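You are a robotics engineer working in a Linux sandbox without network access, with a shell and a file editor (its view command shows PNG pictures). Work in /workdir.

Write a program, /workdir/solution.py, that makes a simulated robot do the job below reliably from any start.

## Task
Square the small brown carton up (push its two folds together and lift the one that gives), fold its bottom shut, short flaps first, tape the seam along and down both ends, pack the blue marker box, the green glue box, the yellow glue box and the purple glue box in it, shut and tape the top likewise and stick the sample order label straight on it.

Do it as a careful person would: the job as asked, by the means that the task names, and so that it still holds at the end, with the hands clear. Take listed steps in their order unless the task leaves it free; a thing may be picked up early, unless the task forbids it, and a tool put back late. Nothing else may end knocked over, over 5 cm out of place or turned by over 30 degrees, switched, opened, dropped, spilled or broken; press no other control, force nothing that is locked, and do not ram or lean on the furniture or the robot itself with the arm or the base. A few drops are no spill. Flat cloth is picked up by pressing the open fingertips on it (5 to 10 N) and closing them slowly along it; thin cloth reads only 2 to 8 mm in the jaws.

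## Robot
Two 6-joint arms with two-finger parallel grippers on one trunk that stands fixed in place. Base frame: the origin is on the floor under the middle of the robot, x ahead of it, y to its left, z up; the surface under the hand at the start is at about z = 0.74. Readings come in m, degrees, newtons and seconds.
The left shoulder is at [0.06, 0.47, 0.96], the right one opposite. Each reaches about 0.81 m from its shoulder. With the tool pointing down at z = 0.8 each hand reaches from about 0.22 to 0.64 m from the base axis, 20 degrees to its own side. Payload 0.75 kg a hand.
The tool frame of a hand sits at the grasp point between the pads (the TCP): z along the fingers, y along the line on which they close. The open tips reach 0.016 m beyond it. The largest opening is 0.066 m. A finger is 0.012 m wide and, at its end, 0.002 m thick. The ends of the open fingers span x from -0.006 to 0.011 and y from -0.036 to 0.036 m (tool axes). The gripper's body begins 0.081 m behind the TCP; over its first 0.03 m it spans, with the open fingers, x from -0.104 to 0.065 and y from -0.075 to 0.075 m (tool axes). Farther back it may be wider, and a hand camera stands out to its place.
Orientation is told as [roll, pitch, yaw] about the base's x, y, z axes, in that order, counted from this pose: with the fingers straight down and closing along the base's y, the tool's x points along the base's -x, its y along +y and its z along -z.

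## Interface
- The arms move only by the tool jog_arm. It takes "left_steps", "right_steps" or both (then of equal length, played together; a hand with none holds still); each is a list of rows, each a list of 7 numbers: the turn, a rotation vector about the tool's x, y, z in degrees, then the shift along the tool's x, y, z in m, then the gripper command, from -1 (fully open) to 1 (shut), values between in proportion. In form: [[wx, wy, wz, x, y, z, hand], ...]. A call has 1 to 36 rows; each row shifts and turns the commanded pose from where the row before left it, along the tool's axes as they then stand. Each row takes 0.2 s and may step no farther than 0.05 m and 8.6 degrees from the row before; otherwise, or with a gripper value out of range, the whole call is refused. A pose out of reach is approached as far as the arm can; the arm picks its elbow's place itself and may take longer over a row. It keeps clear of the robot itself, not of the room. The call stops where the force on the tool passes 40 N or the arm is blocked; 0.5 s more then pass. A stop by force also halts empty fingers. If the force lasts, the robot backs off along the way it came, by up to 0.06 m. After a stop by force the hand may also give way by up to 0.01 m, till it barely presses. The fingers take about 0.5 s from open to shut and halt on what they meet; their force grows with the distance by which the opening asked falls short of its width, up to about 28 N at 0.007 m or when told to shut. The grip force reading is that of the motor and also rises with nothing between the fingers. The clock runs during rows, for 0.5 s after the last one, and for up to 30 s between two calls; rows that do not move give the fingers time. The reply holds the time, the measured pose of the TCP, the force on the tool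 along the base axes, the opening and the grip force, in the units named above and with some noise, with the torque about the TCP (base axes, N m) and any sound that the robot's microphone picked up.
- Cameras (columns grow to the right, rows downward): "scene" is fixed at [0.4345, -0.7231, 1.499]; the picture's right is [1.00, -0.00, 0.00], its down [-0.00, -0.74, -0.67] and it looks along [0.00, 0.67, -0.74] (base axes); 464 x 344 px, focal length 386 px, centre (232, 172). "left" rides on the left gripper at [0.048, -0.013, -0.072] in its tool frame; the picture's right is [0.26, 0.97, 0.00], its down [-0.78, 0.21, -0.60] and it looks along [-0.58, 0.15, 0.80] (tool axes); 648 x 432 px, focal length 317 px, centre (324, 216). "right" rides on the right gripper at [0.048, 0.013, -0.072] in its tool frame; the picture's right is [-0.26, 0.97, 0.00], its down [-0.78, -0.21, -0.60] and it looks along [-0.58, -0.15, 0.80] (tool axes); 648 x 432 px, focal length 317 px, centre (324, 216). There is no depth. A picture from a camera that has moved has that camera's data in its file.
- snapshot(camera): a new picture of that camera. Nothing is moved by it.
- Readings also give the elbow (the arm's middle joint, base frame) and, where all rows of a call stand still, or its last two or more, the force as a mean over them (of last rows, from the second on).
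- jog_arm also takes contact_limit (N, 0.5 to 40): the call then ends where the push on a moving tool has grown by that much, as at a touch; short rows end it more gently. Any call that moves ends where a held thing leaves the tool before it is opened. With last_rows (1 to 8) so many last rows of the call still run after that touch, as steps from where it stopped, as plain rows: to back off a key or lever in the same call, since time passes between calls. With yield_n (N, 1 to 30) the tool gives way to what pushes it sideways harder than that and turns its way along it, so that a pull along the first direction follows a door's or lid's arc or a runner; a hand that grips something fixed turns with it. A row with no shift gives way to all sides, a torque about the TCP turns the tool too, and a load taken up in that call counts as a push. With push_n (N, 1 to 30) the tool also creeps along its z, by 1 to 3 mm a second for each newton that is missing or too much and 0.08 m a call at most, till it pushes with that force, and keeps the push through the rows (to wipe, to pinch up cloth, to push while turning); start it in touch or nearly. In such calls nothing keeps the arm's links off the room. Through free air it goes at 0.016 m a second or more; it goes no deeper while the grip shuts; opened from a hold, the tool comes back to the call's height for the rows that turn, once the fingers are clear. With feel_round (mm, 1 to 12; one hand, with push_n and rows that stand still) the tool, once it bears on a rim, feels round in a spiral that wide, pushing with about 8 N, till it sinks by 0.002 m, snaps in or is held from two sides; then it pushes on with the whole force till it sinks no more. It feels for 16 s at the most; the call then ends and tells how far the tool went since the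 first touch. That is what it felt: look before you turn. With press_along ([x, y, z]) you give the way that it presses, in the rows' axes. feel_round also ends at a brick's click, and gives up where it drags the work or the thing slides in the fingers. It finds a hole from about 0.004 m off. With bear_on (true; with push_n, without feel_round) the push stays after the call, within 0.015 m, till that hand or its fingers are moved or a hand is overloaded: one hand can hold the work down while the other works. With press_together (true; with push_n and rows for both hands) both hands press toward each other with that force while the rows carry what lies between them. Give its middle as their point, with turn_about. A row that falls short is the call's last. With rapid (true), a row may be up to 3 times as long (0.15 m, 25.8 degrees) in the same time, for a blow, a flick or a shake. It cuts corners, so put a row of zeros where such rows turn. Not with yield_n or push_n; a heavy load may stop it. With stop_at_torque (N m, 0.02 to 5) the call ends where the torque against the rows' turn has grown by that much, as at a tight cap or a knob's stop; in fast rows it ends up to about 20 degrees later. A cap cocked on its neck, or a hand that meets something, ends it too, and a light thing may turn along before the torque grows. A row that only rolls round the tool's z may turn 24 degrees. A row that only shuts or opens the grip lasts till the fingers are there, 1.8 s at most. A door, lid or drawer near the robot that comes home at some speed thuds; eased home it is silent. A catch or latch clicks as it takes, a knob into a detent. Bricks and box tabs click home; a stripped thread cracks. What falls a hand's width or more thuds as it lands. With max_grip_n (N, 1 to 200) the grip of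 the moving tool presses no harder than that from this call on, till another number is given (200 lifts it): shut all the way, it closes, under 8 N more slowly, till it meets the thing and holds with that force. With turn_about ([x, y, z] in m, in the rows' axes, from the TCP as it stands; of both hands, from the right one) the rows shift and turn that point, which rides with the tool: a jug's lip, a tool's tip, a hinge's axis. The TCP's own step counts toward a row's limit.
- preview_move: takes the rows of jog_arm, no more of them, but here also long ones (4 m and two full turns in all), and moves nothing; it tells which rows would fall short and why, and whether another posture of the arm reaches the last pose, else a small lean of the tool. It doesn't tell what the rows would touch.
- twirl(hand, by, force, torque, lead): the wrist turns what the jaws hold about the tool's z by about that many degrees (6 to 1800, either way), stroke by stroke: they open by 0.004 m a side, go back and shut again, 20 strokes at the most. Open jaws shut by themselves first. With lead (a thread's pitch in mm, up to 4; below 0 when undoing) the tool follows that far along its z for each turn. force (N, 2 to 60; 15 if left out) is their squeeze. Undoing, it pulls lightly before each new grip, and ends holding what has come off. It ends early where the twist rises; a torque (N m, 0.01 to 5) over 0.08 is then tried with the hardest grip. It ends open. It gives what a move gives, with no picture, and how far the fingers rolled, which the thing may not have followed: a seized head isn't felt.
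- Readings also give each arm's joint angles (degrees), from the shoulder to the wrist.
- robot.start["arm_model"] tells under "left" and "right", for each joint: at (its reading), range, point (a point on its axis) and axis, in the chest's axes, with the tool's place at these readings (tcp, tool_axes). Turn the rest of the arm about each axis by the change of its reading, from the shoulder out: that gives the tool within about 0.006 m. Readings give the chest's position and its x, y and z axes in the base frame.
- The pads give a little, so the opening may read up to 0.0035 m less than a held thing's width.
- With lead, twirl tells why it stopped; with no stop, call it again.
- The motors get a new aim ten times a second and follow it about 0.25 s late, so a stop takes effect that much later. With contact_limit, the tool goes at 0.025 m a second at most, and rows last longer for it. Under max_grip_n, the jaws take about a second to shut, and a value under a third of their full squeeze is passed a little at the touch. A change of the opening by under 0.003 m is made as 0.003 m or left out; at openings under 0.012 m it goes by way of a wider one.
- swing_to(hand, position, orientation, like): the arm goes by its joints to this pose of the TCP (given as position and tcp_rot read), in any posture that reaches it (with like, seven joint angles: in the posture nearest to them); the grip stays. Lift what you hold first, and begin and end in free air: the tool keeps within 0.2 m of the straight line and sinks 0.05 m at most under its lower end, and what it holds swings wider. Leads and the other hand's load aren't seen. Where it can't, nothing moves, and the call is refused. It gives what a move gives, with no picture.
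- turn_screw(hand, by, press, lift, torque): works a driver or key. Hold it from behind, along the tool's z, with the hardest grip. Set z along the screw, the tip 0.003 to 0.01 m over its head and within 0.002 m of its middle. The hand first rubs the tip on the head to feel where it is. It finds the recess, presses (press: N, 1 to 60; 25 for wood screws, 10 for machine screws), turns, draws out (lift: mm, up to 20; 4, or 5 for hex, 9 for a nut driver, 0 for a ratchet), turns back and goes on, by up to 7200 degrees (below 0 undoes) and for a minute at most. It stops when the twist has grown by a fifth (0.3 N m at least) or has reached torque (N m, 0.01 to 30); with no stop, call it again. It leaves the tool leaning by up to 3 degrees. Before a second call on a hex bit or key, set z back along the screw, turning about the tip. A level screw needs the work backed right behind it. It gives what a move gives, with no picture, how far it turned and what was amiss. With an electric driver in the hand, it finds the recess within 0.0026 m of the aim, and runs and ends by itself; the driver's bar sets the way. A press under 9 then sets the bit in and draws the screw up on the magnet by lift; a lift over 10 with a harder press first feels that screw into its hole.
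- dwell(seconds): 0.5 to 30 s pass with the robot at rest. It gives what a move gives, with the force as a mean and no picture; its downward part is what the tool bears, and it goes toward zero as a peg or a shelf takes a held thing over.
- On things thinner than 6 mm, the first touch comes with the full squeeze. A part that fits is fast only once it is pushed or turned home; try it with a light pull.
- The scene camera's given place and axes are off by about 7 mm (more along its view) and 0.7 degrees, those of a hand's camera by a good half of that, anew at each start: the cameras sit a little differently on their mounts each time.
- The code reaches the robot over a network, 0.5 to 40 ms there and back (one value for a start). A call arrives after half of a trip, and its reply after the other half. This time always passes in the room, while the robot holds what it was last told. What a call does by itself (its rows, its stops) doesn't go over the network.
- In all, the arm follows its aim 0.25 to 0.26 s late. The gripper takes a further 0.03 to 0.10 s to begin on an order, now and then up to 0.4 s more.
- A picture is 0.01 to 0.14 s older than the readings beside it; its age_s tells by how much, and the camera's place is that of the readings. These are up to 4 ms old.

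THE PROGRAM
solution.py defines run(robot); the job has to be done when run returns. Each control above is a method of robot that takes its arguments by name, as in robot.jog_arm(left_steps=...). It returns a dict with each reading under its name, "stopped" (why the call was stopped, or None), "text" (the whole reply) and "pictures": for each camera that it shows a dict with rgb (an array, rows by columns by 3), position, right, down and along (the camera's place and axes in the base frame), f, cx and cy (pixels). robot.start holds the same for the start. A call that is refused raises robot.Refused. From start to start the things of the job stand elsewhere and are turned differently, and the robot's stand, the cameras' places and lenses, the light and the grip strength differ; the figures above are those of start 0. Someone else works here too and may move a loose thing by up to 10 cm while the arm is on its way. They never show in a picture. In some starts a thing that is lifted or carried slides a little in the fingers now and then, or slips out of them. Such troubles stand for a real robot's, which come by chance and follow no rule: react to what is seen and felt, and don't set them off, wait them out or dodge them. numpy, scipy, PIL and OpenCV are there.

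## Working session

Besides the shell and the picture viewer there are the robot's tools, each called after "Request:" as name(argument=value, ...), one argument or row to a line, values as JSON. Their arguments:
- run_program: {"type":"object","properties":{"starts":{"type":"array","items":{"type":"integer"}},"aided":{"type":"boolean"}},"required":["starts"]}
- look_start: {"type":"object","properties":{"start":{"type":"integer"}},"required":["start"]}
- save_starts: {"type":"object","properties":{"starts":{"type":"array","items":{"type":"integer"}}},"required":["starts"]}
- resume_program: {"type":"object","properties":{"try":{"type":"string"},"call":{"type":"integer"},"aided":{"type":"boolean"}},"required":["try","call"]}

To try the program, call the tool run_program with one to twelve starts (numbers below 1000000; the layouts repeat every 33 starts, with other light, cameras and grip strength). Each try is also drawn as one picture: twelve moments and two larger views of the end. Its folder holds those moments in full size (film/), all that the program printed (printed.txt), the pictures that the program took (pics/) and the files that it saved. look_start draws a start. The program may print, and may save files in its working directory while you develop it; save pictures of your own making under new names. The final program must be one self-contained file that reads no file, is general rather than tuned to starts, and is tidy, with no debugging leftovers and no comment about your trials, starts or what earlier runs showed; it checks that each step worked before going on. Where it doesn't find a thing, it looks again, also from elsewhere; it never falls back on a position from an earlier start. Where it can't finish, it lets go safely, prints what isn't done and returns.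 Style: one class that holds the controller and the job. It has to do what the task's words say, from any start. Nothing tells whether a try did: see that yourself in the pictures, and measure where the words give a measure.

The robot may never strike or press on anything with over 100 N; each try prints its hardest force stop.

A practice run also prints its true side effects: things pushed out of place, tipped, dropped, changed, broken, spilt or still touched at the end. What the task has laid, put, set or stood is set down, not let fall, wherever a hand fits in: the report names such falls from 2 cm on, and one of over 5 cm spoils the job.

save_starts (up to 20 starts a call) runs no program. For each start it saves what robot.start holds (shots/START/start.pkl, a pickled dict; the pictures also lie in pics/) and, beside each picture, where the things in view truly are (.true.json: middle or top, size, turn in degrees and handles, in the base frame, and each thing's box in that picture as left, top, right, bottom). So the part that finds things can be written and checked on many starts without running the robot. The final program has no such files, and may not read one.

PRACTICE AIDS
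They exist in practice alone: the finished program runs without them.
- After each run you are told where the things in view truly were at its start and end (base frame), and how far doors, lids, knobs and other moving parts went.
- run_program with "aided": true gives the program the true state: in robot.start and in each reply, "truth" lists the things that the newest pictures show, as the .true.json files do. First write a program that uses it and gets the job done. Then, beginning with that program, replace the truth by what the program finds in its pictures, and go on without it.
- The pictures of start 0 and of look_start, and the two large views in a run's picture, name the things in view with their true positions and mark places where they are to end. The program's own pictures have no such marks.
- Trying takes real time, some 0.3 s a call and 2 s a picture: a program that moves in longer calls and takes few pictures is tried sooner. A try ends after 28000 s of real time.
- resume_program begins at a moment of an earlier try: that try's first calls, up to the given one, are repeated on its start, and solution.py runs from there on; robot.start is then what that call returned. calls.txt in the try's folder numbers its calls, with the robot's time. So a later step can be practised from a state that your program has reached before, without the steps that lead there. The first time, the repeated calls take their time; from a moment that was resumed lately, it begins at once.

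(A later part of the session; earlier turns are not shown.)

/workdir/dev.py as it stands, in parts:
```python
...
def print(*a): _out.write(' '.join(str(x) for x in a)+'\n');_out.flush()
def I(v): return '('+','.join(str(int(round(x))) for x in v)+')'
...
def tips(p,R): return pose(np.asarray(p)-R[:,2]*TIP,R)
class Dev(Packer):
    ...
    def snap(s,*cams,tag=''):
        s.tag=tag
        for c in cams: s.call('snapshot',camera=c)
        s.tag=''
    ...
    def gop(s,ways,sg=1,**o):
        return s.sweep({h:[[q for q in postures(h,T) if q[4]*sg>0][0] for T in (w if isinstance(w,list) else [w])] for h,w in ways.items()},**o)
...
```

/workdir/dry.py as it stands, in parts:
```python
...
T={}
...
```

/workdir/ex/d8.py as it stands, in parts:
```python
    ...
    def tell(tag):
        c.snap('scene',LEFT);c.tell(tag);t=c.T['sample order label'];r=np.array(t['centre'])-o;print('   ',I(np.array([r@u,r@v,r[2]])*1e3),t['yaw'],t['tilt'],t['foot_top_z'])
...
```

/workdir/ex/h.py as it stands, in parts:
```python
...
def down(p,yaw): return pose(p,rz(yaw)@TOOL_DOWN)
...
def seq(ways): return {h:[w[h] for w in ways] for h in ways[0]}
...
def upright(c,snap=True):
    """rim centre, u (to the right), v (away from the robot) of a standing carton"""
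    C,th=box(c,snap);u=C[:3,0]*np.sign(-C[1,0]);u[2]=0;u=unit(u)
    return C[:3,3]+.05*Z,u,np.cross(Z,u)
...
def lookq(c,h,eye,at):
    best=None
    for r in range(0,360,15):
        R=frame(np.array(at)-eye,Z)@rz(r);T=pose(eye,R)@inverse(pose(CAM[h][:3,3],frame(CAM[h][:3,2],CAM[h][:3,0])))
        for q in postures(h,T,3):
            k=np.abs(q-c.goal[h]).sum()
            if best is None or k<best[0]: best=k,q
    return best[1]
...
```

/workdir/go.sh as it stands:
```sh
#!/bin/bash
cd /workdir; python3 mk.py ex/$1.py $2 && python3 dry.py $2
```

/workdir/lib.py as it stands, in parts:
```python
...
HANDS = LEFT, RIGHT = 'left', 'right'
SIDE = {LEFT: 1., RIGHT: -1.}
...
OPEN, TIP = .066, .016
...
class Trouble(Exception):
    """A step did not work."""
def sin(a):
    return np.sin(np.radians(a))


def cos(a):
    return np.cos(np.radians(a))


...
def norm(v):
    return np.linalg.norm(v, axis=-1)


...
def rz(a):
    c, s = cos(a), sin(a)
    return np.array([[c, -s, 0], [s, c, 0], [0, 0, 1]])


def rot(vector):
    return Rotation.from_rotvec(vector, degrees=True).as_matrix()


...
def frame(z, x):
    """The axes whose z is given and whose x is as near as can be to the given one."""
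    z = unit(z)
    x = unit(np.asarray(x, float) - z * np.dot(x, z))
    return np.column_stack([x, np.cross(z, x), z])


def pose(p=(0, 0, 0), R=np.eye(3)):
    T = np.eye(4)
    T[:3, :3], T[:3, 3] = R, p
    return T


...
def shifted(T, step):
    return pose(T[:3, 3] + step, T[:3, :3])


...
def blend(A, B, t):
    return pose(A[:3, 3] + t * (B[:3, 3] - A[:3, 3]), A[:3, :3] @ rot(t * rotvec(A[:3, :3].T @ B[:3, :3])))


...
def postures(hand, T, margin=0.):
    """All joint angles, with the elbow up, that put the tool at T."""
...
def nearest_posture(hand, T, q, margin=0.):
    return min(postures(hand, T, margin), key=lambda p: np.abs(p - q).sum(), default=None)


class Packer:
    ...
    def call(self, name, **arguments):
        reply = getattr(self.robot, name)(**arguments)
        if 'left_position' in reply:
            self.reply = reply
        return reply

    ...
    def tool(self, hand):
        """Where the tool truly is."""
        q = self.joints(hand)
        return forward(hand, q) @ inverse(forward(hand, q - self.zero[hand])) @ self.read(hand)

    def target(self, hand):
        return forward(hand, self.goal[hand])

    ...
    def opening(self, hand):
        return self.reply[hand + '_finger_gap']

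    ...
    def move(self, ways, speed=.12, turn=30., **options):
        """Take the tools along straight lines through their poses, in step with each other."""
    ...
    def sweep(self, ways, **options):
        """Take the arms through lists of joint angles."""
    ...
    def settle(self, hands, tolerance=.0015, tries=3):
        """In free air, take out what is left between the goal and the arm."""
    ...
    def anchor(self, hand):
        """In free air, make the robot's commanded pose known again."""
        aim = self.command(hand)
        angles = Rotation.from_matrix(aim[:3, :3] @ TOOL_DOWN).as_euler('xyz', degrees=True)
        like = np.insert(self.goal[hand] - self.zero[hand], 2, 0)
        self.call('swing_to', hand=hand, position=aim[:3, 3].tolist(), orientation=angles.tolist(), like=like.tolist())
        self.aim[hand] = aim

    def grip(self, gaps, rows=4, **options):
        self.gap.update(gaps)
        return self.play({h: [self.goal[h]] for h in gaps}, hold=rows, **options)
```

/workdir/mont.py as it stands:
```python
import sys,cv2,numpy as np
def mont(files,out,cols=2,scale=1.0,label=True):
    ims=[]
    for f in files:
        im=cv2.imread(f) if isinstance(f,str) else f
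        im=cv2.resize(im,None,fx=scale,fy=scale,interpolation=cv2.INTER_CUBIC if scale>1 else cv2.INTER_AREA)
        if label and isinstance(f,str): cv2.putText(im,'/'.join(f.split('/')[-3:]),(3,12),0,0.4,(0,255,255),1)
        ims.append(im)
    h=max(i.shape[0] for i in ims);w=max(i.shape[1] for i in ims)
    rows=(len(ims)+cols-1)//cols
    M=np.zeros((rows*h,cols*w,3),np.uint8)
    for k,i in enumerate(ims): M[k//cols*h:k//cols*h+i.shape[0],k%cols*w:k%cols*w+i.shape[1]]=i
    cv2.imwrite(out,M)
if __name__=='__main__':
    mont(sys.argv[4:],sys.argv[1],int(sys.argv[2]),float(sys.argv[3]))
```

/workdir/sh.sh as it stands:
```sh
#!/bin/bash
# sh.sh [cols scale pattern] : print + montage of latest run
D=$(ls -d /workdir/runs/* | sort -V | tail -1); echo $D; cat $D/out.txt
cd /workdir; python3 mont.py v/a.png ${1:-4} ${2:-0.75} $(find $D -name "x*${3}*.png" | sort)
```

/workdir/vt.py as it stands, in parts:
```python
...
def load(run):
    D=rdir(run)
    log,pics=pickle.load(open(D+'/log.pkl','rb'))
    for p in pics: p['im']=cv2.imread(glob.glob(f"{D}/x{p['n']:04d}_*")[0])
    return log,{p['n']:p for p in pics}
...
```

View /workdir/v/a.png

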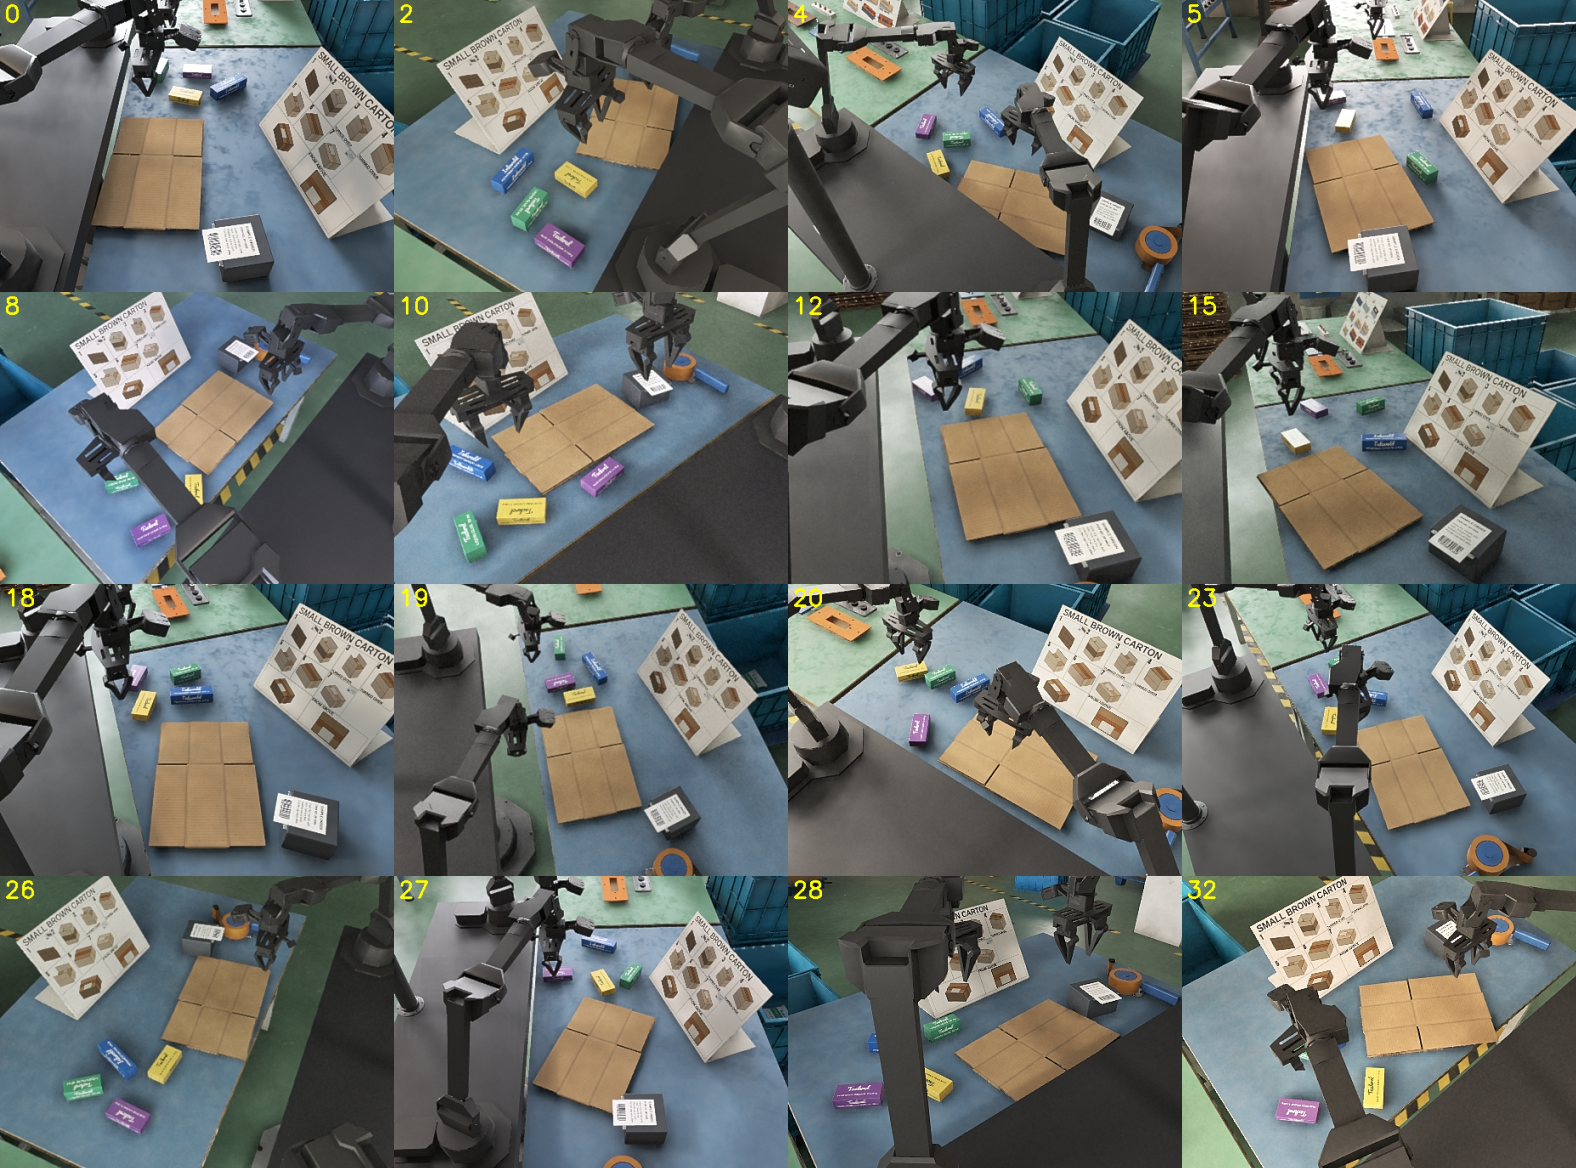

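```bash
cd /workdir; tail -12 runs/057*/out.txt | cut -c1-220; python3 - <<'E'
import pickle,glob,numpy as np
log,pics=pickle.load(open(glob.glob('runs/057*')[0]+'/log.pkl','rb'))
e=[e for e in log if e['n']==186][0];print(e['kind'],e['goal'])
for t in e['r']['truth']: print(t)
E
```

```text
[169] lift L(436,109,865) e(3,3,-4) F(13,10,-5) g0| R(338,-80,865) e(-4,2,-3) F(-5,-10,-5) g66| B(343,-62,892) y-28 t90 BB90 FB91 LB105 LW88 RB99 
[171] roll (15, 30, 45) L(434,109,918) e(1,3,-7) F(10,10,-4) g0| R(342,-82,922) e(0,0,-1) F(-2,-10,-4) g66| B(364,-73,945) y-27 t91 BB90 FB91 LB105 LW88 RB99 
    (403,4,941) [-0.641  0.29  -0.711] 87.7
[173] roll (60, 75, 90) L(435,108,884) e(2,3,-2) F(2,16,-2) g0| R(342,-82,883) e(1,0,0) F(-10,-18,4) g66| B(375,-79,890) y30 t89 BB90 FB91 LW88 RB99 
    (414,-1,888) [-0.898  0.439 -0.01 ] 87.7
[175] roll (105, 120, 135) L(434,109,902) e(0,3,-7) F(3,13,0) g0| R(341,-81,904) e(-1,0,-3) F(-3,-10,-5) g66| B(369,-77,889) y153 t90 FB91 LW88 RB99 
    (406,2,887) [-0.633  0.322  0.704] 87.7
[177] roll (150, 165, 180) L(435,107,848) e(2,2,1) F(2,15,1) g0| R(339,-81,845) e(-3,0,-2) F(-10,-16,3) g66| B(352,-67,816) y152 t88 FB91 LB103 LW88 RB99 
    (390,11,819) [-0.02 -0.02  1.  ] 87.7
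[179] down L(435,107,827) e(2,1,1) F(2,14,2) g0| R(340,-82,823) e(-2,0,-3) F(-8,-12,2) g66| B(353,-67,795) y152 t88 FB91 LB103 LW88 RB99 
[182] free L(447,133,826) e(1,0,0) F(-6,2,3) g0| R(327,-109,824) e(-2,0,-2) F(1,3,-5) g66| B(353,-68,792) y151 t90 FB91 LB103 LW88 RB99 
[186] end L(360,301,1099) e(0,1,-1) F(4,-1,1) g66| R(360,-300,1099) e(0,0,-1) F(-4,-2,-2) g66| B(353,-68,792) y151 t90 FB91 LW88 RB99 
snapshot {'left': array([29.53878226, -2.33791356, 85.09506744, -0.        , 97.24284612,
       29.53878226]), 'right': array([29.53878226, -2.33791356, 85.09506744,  0.        , 97.24284612,
       29.53878226])}
{'name': 'small brown carton', 'centre': [0.353, -0.068, 0.792], 'size': [0.24, 0.101, 0.004], 'yaw': 151.0, 'tilt': 90, 'foot_top_z': [0.742, 0.843]}
{'name': 'blue marker box', 'centre': [0.68, 0.209, 0.76], 'size': [0.14, 0.04, 0.04], 'yaw': -24.0, 'tilt': 0, 'foot_top_z': [0.74, 0.78]}
{'name': 'green glue box', 'centre': [0.718, 0.331, 0.761], 'size': [0.102, 0.042, 0.042], 'yaw': 36.0, 'tilt': 0, 'foot_top_z': [0.74, 0.782]}
{'name': 'yellow glue box', 'centre': [0.399, 0.435, 0.754], 'size': [0.11, 0.053, 0.028], 'yaw': 119.0, 'tilt': 0, 'foot_top_z': [0.74, 0.768]}
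{'name': 'purple glue box', 'centre': [0.562, 0.355, 0.754], 'size': [0.11, 0.053, 0.028], 'yaw': -4.0, 'tilt': 0, 'foot_top_z': [0.74, 0.768]}
{'name': 'sample order label', 'centre': [0.636, -0.388, 0.815], 'size': [0.076, 0.114, 0.0], 'yaw': -79.0, 'tilt': 0, 'foot_top_z': [0.814, 0.816]}
{'name': 'small brown carton back top flap', 'centre': [0.43, 0.087, 0.886], 'handles': [[0.43, 0.086, 0.921]], 'moves': 'turns', 'axis': [0.88, -0.48, 0.0], 'pivot': [0.43, 0.087, 0.843], 'now': 0.7, 'shut_open': [90.0, 0.0]}
{'name': 'small brown carton front top flap', 'centre': [0.353, -0.068, 0.886], 'handles': [[0.353, -0.068, 0.921]], 'moves': 'turns', 'axis': [-0.88, 0.48, 0.0], 'pivot': [0.353, -0.068, 0.843], 'now': -0.0, 'shut_open': [90.0, 0.0]}
{'name': 'small brown carton right top flap', 'centre': [0.285, 0.067, 0.882], 'handles': [[0.285, 0.067, 0.917]], 'moves': 'turns', 'axis': [0.44, 0.9, 0.0], 'pivot': [0.284, 0.068, 0.839], 'now': 1.0, 'shut_open': [90.0, 0.0]}
{'name': 'small brown carton left top flap', 'centre': [0.498, -0.049, 0.882], 'handles': [[0.498, -0.049, 0.917]], 'moves': 'turns', 'axis': [-0.44, -0.9, 0.0], 'pivot': [0.498, -0.049, 0.839], 'now': 0.0, 'shut_open': [90.0, 0.0]}
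{'name': 'small brown carton back wall', 'centre': [0.43, 0.087, 0.792], 'moves': 'turns', 'axis': [0.0, 0.0, -1.0], 'pivot': [0.324, 0.143, 0.792], 'now': 92.3, 'shut_open': [90.0, 0.0]}
{'name': 'small brown carton right wall', 'centre': [0.284, 0.068, 0.792], 'moves': 'turns', 'axis': [0.0, 0.0, -1.0], 'pivot': [0.248, -0.009, 0.792], 'now': 87.7, 'shut_open': [90.0, 0.0]}
{'name': 'small brown carton left wall', 'centre': [0.498, -0.049, 0.792], 'moves': 'turns', 'axis': [0.0, 0.0, -1.0], 'pivot': [0.535, 0.028, 0.792], 'now': 87.7, 'shut_open': [90.0, 0.0]}
{'name': 'small brown carton right bottom flap', 'centre': [0.323, 0.049, 0.752], 'handles': [[0.341, 0.009, 0.757]], 'moves': 'turns', 'axis': [-0.44, -0.9, 0.0], 'pivot': [0.284, 0.068, 0.746], 'now': 98.6, 'shut_open': [90.0, 0.0]}
{'name': 'small brown carton front bottom flap', 'centre': [0.373, -0.03, 0.742], 'handles': [[0.424, -0.019, 0.742]], 'moves': 'turns', 'axis': [0.88, -0.48, 0.0], 'pivot': [0.353, -0.068, 0.742], 'now': 90.6, 'shut_open': [90.0, 0.0]}
```

```bash
cd /workdir; cat > ex/e1.py <<'E'
def follow(h,way,q):
    for A,B in zip(way,way[1:]):
        for t in np.linspace(0,1,8):
            n=nearest_posture(h,blend(A,B,t),q,2)
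            if n is None or np.abs(n-q).max()>30: return False
            q=n
    return True
def first(c,h,ways):
    for w in ways:
        for q in sorted(postures(h,w[0],2),key=lambda q:np.abs(q-c.goal[h]).sum()):
            if follow(h,w,q): return q,w
    raise Trouble('no way')
def job(c):
    c.anchor(LEFT);c.anchor(RIGHT)
    o,u,v=upright(c);o[2]=.841;print(o,u)
    def flare(n,half,r,lean):
        def at(a,up=0,back=0): return {h:tips(o+s[h]*n*(half+r*sin(a)+.033-.002-back)+Z*(r*cos(a)-.016+up),frame(-Z*cos(lean[h][0])+lean[h][1]*sin(lean[h][0]),lean[h][2])) for h in HANDS}
        s={LEFT:np.sign(n[1]),RIGHT:-np.sign(n[1])}
        W=seq([at(0,.05,.015),at(0,0,.015),at(0),at(12),at(25),at(38)])
        c.sweep({h:[first(c,h,[W[h]])[0]] for h in HANDS});c.move({h:W[h][1] for h in HANDS});c.move({h:W[h][2:] for h in HANDS},speed=.05);c.call('dwell',seconds=3);c.snap('scene');c.tell('flared')
        c.move(seq([at(15),at(15,.05)]));c.snap('scene');c.tell('free')
    flare(v,.0865,.087,{LEFT:(10,u,u),RIGHT:(10,u,u)})
    c.move({h:shifted(c.target(h),.04*Z+SIDE[h]*.08*Y) for h in HANDS})
    flare(u,.1215,.079,{LEFT:(0,v,v),RIGHT:(25,v,-v)})
    c.gop({RIGHT:down((.36,-.35,1.05),0)});c.move({LEFT:shifted(c.target(LEFT),.05*Z+.1*Y)})
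    o,u,v=upright(c);o[2]=.745
    def grasp(t,tilt,sg):
        p=np.array(t['centre']);p[2]=.74+t['size'][2]-.001
        return pose(p,tool(rz(t['yaw'])@X*sg,tilt))
    def pick(ways,t):
        q,w=first(c,LEFT,ways);c.gap[LEFT]=OPEN;c.sweep({LEFT:[q]});c.move({LEFT:w[1]});c.settle([LEFT]);c.move({LEFT:w[2]},speed=.08);c.grip({LEFT:0},rows=6,max_grip_n=10);c.tell('grip',[LEFT]);c.move({LEFT:w[3]});return w
    for name,to in(('blue marker box',(.56,.22)),('green glue box',(.56,.46))):
        t=c.T[name];P=lambda G:[shifted(G,.12*Z),shifted(G,.05*Z),G,shifted(G,.07*Z)]
        def w(G):
            H=pose([*to,G[2,3]+.001],G[:3,:3]);return P(G)+[shifted(H,.07*Z),H]
        w=pick([w(grasp(t,a,1)) for a in(30,40,50)],t);c.move({LEFT:w[4:]});c.grip({LEFT:OPEN});c.move({LEFT:shifted(w[-1],.12*Z)})
    for name,du,dv,z in(('yellow glue box',.026,-.01,0),('purple glue box',-.04,-.01,0),('blue marker box',-.042,-.005,.028),('green glue box',.014,-.008,.028)):
        c.snap('scene');t=c.T[name]
        pick([P(grasp(t,15,sg)) for sg in(1,-1)],t)
        p=o+du*u+dv*v+(z+t['size'][2])*Z
        def at(z,lean): return pose([p[0],p[1],z],rot(-v*lean)@tool(-v,15))
        q,w=first(c,LEFT,[[shifted(at(.99,l+12),.12*v-.1*u),at(.99,l+12),at(.93,l+6),at(.87,l),at(p[2]+.02,l),at(p[2],l)] for l in(0,3,6,9)])
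        c.move({LEFT:shifted(c.target(LEFT),.08*Z-.04*X)});c.sweep({LEFT:[q]});c.move({LEFT:w[1:5]},speed=.1);c.snap('scene',LEFT);c.tell('over',[LEFT]);c.move({LEFT:w[5]},speed=.03)
        c.grip({LEFT:min(OPEN,c.opening(LEFT)+.010)});c.tell('open',[LEFT]);c.move({LEFT:w[3::-1]});c.snap('scene')
        for n in('yellow glue box','purple glue box','blue marker box','green glue box'):
            t=c.T[n];r=np.array(t['centre'])-o
            if norm(r)<.13: print('   ',n[:6],I(np.array([r@u,r@v,r[2]])*1e3),t['yaw'],t['tilt'])
    c.sweep({LEFT:[lookq(c,LEFT,o+.1*v-.1*u+.4*Z,o)]});c.snap(LEFT);c.tell('packed')
    for t in c.reply['truth']:
        r=np.array(t['centre'])-o
        if 'box' in t['name']: print('   ',t['name'][:6],I(np.array([r@u,r@v,r[2]])*1e3),t['yaw'],t['tilt'])
E
./go.sh e1 057:186
```

```text
resume /workdir/runs/057_start26 186 snapshot
Traceback (most recent call last):
  File "solution.py", line 352, in run
    try: job(c)
         ~~~^^^
  File "/workdir/dry.py", line 26, in job
    def job(c): S['CC']=c;j(c)
                          ~^^^
  File "solution.py", line 496, in job
    c.move({h:shifted(c.target(h),.04*Z+SIDE[h]*.08*Y) for h in HANDS})
    ~~~~~~^^^^^^^^^^^^^^^^^^^^^^^^^^^^^^^^^^^^^^^^^^^^^^^^^^^^^^^^^^^^^
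  File "solution.py", line 256, in move
    raise Trouble(f'the {hand} arm cannot follow its way')
Trouble: the left arm cannot follow its way


last: ['[196] free L(457,133,975) e(0,0,0) F(4,-1,1) g66| R(321,-112,975) e(0,0,0) F(-4,']
```

```bash
cd /workdir; sed -i 's/c.move({h:shifted(c.target(h),.04\*Z+SIDE\[h\]\*.08\*Y) for h in HANDS})/c.gop({h:down((.34,SIDE[h]*.25,1.03),0) for h in HANDS})/' ex/e1.py; ./go.sh e1 057:186
```

```text
resume /workdir/runs/057_start26 186 snapshot
Traceback (most recent call last):
  File "solution.py", line 352, in run
    try: job(c)
         ~~~^^^
  File "/workdir/dry.py", line 26, in job
    def job(c): S['CC']=c;j(c)
                          ~^^^
  File "solution.py", line 509, in job
    w=pick([w(grasp(t,a,1)) for a in(30,40,50)],t);c.move({LEFT:w[4:]});c.grip({LEFT:OPEN});c.move({LEFT:shifted(w[-1],.12*Z)})
  File "solution.py", line 504, in pick
    q,w=first(c,LEFT,ways);c.gap[LEFT]=OPEN;c.sweep({LEFT:[q]});c.move({LEFT:w[1]});c.settle([LEFT]);c.move({LEFT:w[2]},speed=.08);c.grip({LEFT:0},rows=6,max_grip_n=10);c.tell('grip',[LEFT]);c.move({LEFT:w[3]});return w
        ~~~~~^^^^^^^^^^^^^
  File "solution.py", line 485, in first
    raise Trouble('no way')
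Trouble: no way


last: ['[211] grip L(680,209,779) e(0,0,0) F(4,-1,1) g66| B(353,-68,792) y151 t90 BB90 F']
```

```bash
cd /workdir; sed -i 's/for a in(30,40,50)/for a in(30,40,50,58)/; s/(.56,.46))/(.58,.46))/' ex/e1.py; ./go.sh e1 057:186
```

```text
resume /workdir/runs/057_start26 186 snapshot
Traceback (most recent call last):
  File "solution.py", line 352, in run
    try: job(c)
         ~~~^^^
  File "/workdir/dry.py", line 26, in job
    def job(c): S['CC']=c;j(c)
                          ~^^^
  File "solution.py", line 509, in job
    w=pick([w(grasp(t,a,1)) for a in(30,40,50,58)],t);c.move({LEFT:w[4:]});c.grip({LEFT:OPEN});c.move({LEFT:shifted(w[-1],.12*Z)})
  File "solution.py", line 504, in pick
    q,w=first(c,LEFT,ways);c.gap[LEFT]=OPEN;c.sweep({LEFT:[q]});c.move({LEFT:w[1]});c.settle([LEFT]);c.move({LEFT:w[2]},speed=.08);c.grip({LEFT:0},rows=6,max_grip_n=10);c.tell('grip',[LEFT]);c.move({LEFT:w[3]});return w
        ~~~~~^^^^^^^^^^^^^
  File "solution.py", line 485, in first
    raise Trouble('no way')
Trouble: no way


last: ['[211] grip L(680,209,779) e(0,0,0) F(4,-1,1) g66| B(353,-68,792) y151 t90 BB90 F']
```

```bash
cd /workdir; python3 mk.py lib; python3 - <<'E'
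from lib import *
np.set_printoptions(precision=0,suppress=True)
def tool(d,a): return frame(d*sin(a)-Z*cos(a),-d*cos(a)-Z*sin(a))
for a in (40,50,58):
  for p in ([.718,.331,.9],[.718,.331,.781],[.58,.46,.85],[.58,.46,.78]):
    print(a,p,postures(LEFT,pose(p,tool(rz(36)@X,a)),2))
E
```

```text
40 [0.718, 0.331, 0.9] [array([ 21.,  63.,  25., -35.,  71.,  63.]), array([  21.,   63.,   25.,  145.,  -71., -117.])]
40 [0.718, 0.331, 0.781] []
40 [0.58, 0.46, 0.85] [array([ 12.,  28., 102., -57.,  35.,  92.]), array([ 12.,  28., 102., 123., -35., -88.])]
40 [0.58, 0.46, 0.78] [array([ 12.,  38., 102., -71.,  30., 108.]), array([ 12.,  38., 102., 109., -30., -72.])]
50 [0.718, 0.331, 0.9] [array([ 23.,  57.,  41., -49.,  61.,  76.]), array([  23.,   57.,   41.,  131.,  -61., -104.])]
50 [0.718, 0.331, 0.781] []
50 [0.58, 0.46, 0.85] [array([ 14.,  29., 106., -80.,  37., 116.]), array([ 14.,  29., 106., 100., -37., -64.])]
50 [0.58, 0.46, 0.78] [array([ 14.,  39., 106., -93.,  36., 132.]), array([ 14.,  39., 106.,  87., -36., -48.])]
58 [0.718, 0.331, 0.9] [array([ 25.,  56.,  48., -61.,  58.,  87.]), array([ 25.,  56.,  48., 119., -58., -93.])]
58 [0.718, 0.331, 0.781] []
58 [0.58, 0.46, 0.85] [array([ 16.,  31., 109., -95.,  42., 131.]), array([ 16.,  31., 109.,  85., -42., -49.])]
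58 [0.58, 0.46, 0.78] [array([  16.,   42.,  107., -105.,   44.,  144.]), array([ 16.,  42., 107.,  75., -44., -36.])]
```

```bash
cd /workdir; sed -i 's/return pose(p,tool(rz(t\[.yaw.\])@X\*sg,tilt))/return pose(p-(rz(t["yaw"])@X*.02 if tilt>35 else 0),tool(rz(t["yaw"])@X*sg,tilt))/' ex/e1.py; ./go.sh e1 057:186
```

```text
resume /workdir/runs/057_start26 186 snapshot
Traceback (most recent call last):
  File "solution.py", line 352, in run
    try: job(c)
         ~~~^^^
  File "/workdir/dry.py", line 26, in job
    def job(c): S['CC']=c;j(c)
                          ~^^^
  File "solution.py", line 512, in job
    pick([P(grasp(t,15,sg)) for sg in(1,-1)],t)
    ~~~~^^^^^^^^^^^^^^^^^^^^^^^^^^^^^^^^^^^^^^^
  File "solution.py", line 504, in pick
    q,w=first(c,LEFT,ways);c.gap[LEFT]=OPEN;c.sweep({LEFT:[q]});c.move({LEFT:w[1]});c.settle([LEFT]);c.move({LEFT:w[2]},speed=.08);c.grip({LEFT:0},rows=6,max_grip_n=10);c.tell('grip',[LEFT]);c.move({LEFT:w[3]});return w
        ~~~~~^^^^^^^^^^^^^
  File "solution.py", line 485, in first
    raise Trouble('no way')
Trouble: no way


last: ['[251] open L(352,20,773) e(0,0,0) F(4,-1,1) g66| B(353,-68,792) y151 t90 BB90 FB']
```

Request:
resume_program(
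  try="runs/057_start26",
  call=186,
  aided=true,
)

```text
start 26: the program ran to its end; ended at 502 s after 105 calls; force stops 0; side effects: none; picture: runs/061_start26/film.png
truly, at the start (base frame, m): small brown carton middle [0.478, -0.049, 0.742], turned -84.0 degrees; blue marker box middle [0.68, 0.209, 0.76], turned -24.0 degrees; small brown carton inside top [0.433, -0.054, 0.828], turned -84.0 degrees; green glue box middle [0.718, 0.331, 0.761], turned 36.0 degrees; yellow glue box middle [0.544, 0.165, 0.754], turned -94.0 degrees; purple glue box middle [0.562, 0.355, 0.754], turned -4.0 degrees; sample order label middle [0.636, -0.388, 0.815], turned -79.0 degrees; small brown carton left bottom flap middle [0.385, -0.024, 0.749], turned to 0.0 degrees (shut 90.0, open 0.0); small brown carton front bottom flap middle [0.385, -0.059, 0.742], turned to 0.0 degrees (shut 90.0, open 0.0); small brown carton back bottom flap middle [0.402, -0.228, 0.752], turned to 0.0 degrees (shut 90.0, open 0.0); small brown carton left wall middle [0.474, -0.015, 0.749], turned to 2.0 degrees (shut 90.0, open 0.0); small brown carton back wall middle [0.496, -0.218, 0.752], turned to 178.0 degrees (shut 90.0, open 0.0); small brown carton left top flap middle [0.564, -0.005, 0.749], turned to 0.0 degrees (shut 90.0, open 0.0); small brown carton front top flap middle [0.571, -0.04, 0.742], turned to 0.0 degrees (shut 90.0, open 0.0); small brown carton back top flap middle [0.589, -0.209, 0.752], turned to 0.0 degrees (shut 90.0, open 0.0)
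truly, at the end (base frame, m): small brown carton middle [0.346, -0.076, 0.792], turned 158.0 degrees; blue marker box middle [0.356, 0.028, 0.794], turned -118.0 degrees; green glue box middle [0.395, -0.003, 0.795], turned -119.0 degrees; yellow glue box middle [0.397, -0.019, 0.76], turned -114.0 degrees; purple glue box middle [0.337, 0.012, 0.761], turned -112.0 degrees; sample order label middle [0.636, -0.388, 0.815], turned -79.0 degrees; small brown carton back top flap middle [0.409, 0.098, 0.885], turned to -15.9 degrees (shut 90.0, open 0.0); small brown carton right top flap middle [0.249, 0.056, 0.88], turned to -19.3 degrees (shut 90.0, open 0.0); small brown carton front top flap middle [0.34, -0.089, 0.884], turned to -19.1 degrees (shut 90.0, open 0.0); small brown carton back wall middle [0.405, 0.087, 0.792], turned to 92.3 degrees (shut 90.0, open 0.0); small brown carton left top flap middle [0.502, -0.045, 0.88], turned to -19.6 degrees (shut 90.0, open 0.0); small brown carton right wall middle [0.262, 0.051, 0.792], turned to 87.7 degrees (shut 90.0, open 0.0); small brown carton back bottom flap middle [0.388, 0.047, 0.742], turned to 90.1 degrees (shut 90.0, open 0.0); small brown carton right bottom flap middle [0.303, 0.037, 0.745], turned to 89.8 degrees (shut 90.0, open 0.0); small brown carton left wall middle [0.488, -0.04, 0.792], turned to 87.7 degrees (shut 90.0, open 0.0); small brown carton front bottom flap middle [0.362, -0.036, 0.742], turned to 90.1 degrees (shut 90.0, open 0.0)
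truly, parts that move: small brown carton left bottom flap turns from 90 (shut) to 0 (open) degrees: 0 at the start, 0 to 105.1 on the way, 89.8 at the end; small brown carton front bottom flap turns from 90 (shut) to 0 (open) degrees: 0 at the start, 0 to 90.6 on the way, 90.1 at the end; small brown carton back bottom flap turns from 90 (shut) to 0 (open) degrees: 0 at the start, 0 to 90.5 on the way, 90.1 at the end; small brown carton left wall turns from 90 (shut) to 0 (open) degrees: 2 at the start, 2 to 87.7 on the way, 87.7 at the end; small brown carton back wall turns from 90 (shut) to 0 (open) degrees: 178 at the start, 92.3 to 178 on the way, 92.3 at the end; small brown carton left top flap turns from 90 (shut) to 0 (open) degrees: 0 at the start, -39.5 to 0 on the way, -19.6 at the end; small brown carton front top flap turns from 90 (shut) to 0 (open) degrees: 0 at the start, -38.7 to 1.1 on the way, -19.1 at the end; small brown carton back top flap turns from 90 (shut) to 0 (open) degrees: 0 at the start, -38.2 to 0.7 on the way, -15.9 at the end
```

```bash
cd /workdir; ./sh.sh 5 0.62 | cut -c1-170
```

```text
/workdir/runs/061_start26
[0.391 0.009 0.841] [ 0.878 -0.479  0.   ]
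[194] flared L(462,150,911) e(-9,-11,1) F(0,-8,1) g66| R(308,-135,913) e(1,4,3) F(4,10,1) g66| B(349,-72,792) y152 t90 BT-38 FB90 FT-39 RB98 
[196] free L(455,133,970) e(-1,-1,-5) F(0,0,-3) g66| R(321,-112,975) e(-1,0,0) F(0,2,-2) g66| B(351,-69,792) y151 t90 BB90 BT-19 FB90 FT-19 RB98 
[202] flared L(219,106,904) e(4,0,1) F(6,-5,-1) g66| R(558,-85,905) e(-7,8,3) F(-10,-3,1) g66| B(350,-65,792) y151 t90 BB90 BT-19 FT-19 LB102 LW88 RB98 RT-39 
[204] free L(239,93,965) e(-1,0,-2) F(0,-1,-4) g66| R(541,-80,962) e(0,0,-4) F(0,0,-3) g66| B(352,-67,792) y151 t90 BT-19 FT-19 LB102 LT-20 LW88 RB98 RT-19 
[211] grip L(680,211,778) e(0,2,-1) F(-8,3,1) g39| B(352,-67,792) y151 t90 BB90 BT-19 FB90 FT-19 LB102 LT-20 LW88 RB98 
[220] grip L(702,318,778) e(0,-1,-3) F(-1,0,3) g41| B(352,-67,792) y151 t90 BB90 BT-19 FT-19 LB102 LT-20 LW88 
[229] grip L(398,435,765) e(-1,0,-2) F(2,-1,6) g52| B(352,-67,792) y151 t90 BB90 BT-19 FT-19 LT-20 RB98 RT-19 
[235] over L(409,-9,791) e(0,2,-2) F(-2,1,0) g52| B(352,-67,792) y151 t90 BB90 BT-19 FB90 FT-19 LB102 LT-20 LW88 RB98 
[237] open L(408,-9,771) e(-1,2,-2) F(-6,5,1) g62| B(352,-67,792) y151 t90 BB90 FB90 FT-19 LB92 LT-20 LW88 RB98 
    yellow (25,-14,17) -119.0 9
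[244] grip L(562,357,765) e(0,2,-2) F(0,1,6) g52| B(352,-67,792) y151 t90 BB90 BT-19 FT-19 LB92 LT-20 RB98 
[250] over L(351,24,792) e(0,3,-1) F(0,-1,2) g52| B(352,-67,792) y151 t90 BB90 BT-19 FB90 FT-19 LB92 RB98 RT-19 
[252] open L(352,23,772) e(1,3,-1) F(0,-1,1) g62| B(353,-68,792) y151 t90 BT-19 FB90 FT-19 LB90 LT-20 LW88 RB90 RT-19 
    yellow (30,-15,16) -121.0 6
    purple (-38,-9,17) -119.0 0
[262] grip L(559,219,779) e(0,1,0) F(-1,0,6) g39| B(353,-68,792) y151 t90 BT-19 FB90 FT-19 LB90 LT-20 LW88 RB90 
[268] over L(352,25,842) e(0,-1,9) F(-2,2,11) g39| B(347,-77,792) y158 t90 BT-14 FB90 FT-19 LB90 LT-20 LW88 RB90 RT-19 
[270] open L(352,28,812) e(0,2,-1) F(-2,1,2) g49| B(347,-77,792) y158 t90 BT-15 FB90 FT-19 LB90 LT-20 LW88 RB90 RT-19 
    yellow (21,-23,16) -114.0 6
    purple (-46,-24,17) -112.0 8
    blue m (-35,-1,49) -119.0 8
[279] grip L(598,472,779) e(-2,2,-2) F(-4,1,4) g41| B(347,-77,792) y158 t90 BT-16 FB90 FT-19 LT-20 LW88 
[285] over L(399,-1,834) e(-1,2,-1) F(1,-1,0) g41| B(347,-77,792) y158 t90 BT-16 FB90 FT-19 LB90 LT-20 LW88 RB90 RT-19 
[287] open L(402,-1,817) e(2,2,2) F(4,-4,8) g51| B(346,-76,792) y158 t90 BT-16 FB90 FT-19 LB90 LT-20 LW88 RB90 RT-19 
    yellow (21,-23,16) -114.0 6
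    purple (-48,-25,16) -112.0 7
    blue m (-39,-1,49) -118.0 7
    green  (10,-10,50) -119.0 6
[291] packed L(362,119,1062) e(-1,0,-1) F(1,-1,-3) g51| R(356,-353,1054) e(-4,-3,4) F(0,0,1) g66| B(346,-76,792) y158 t90 BT-16 FB90 FT-19 LB90 LT-20 LW88 RB90 RT-19 
    blue m (-39,-1,49) -118.0 7
    green  (10,-10,50) -119.0 6
    purple (-48,-25,16) -112.0 7
```

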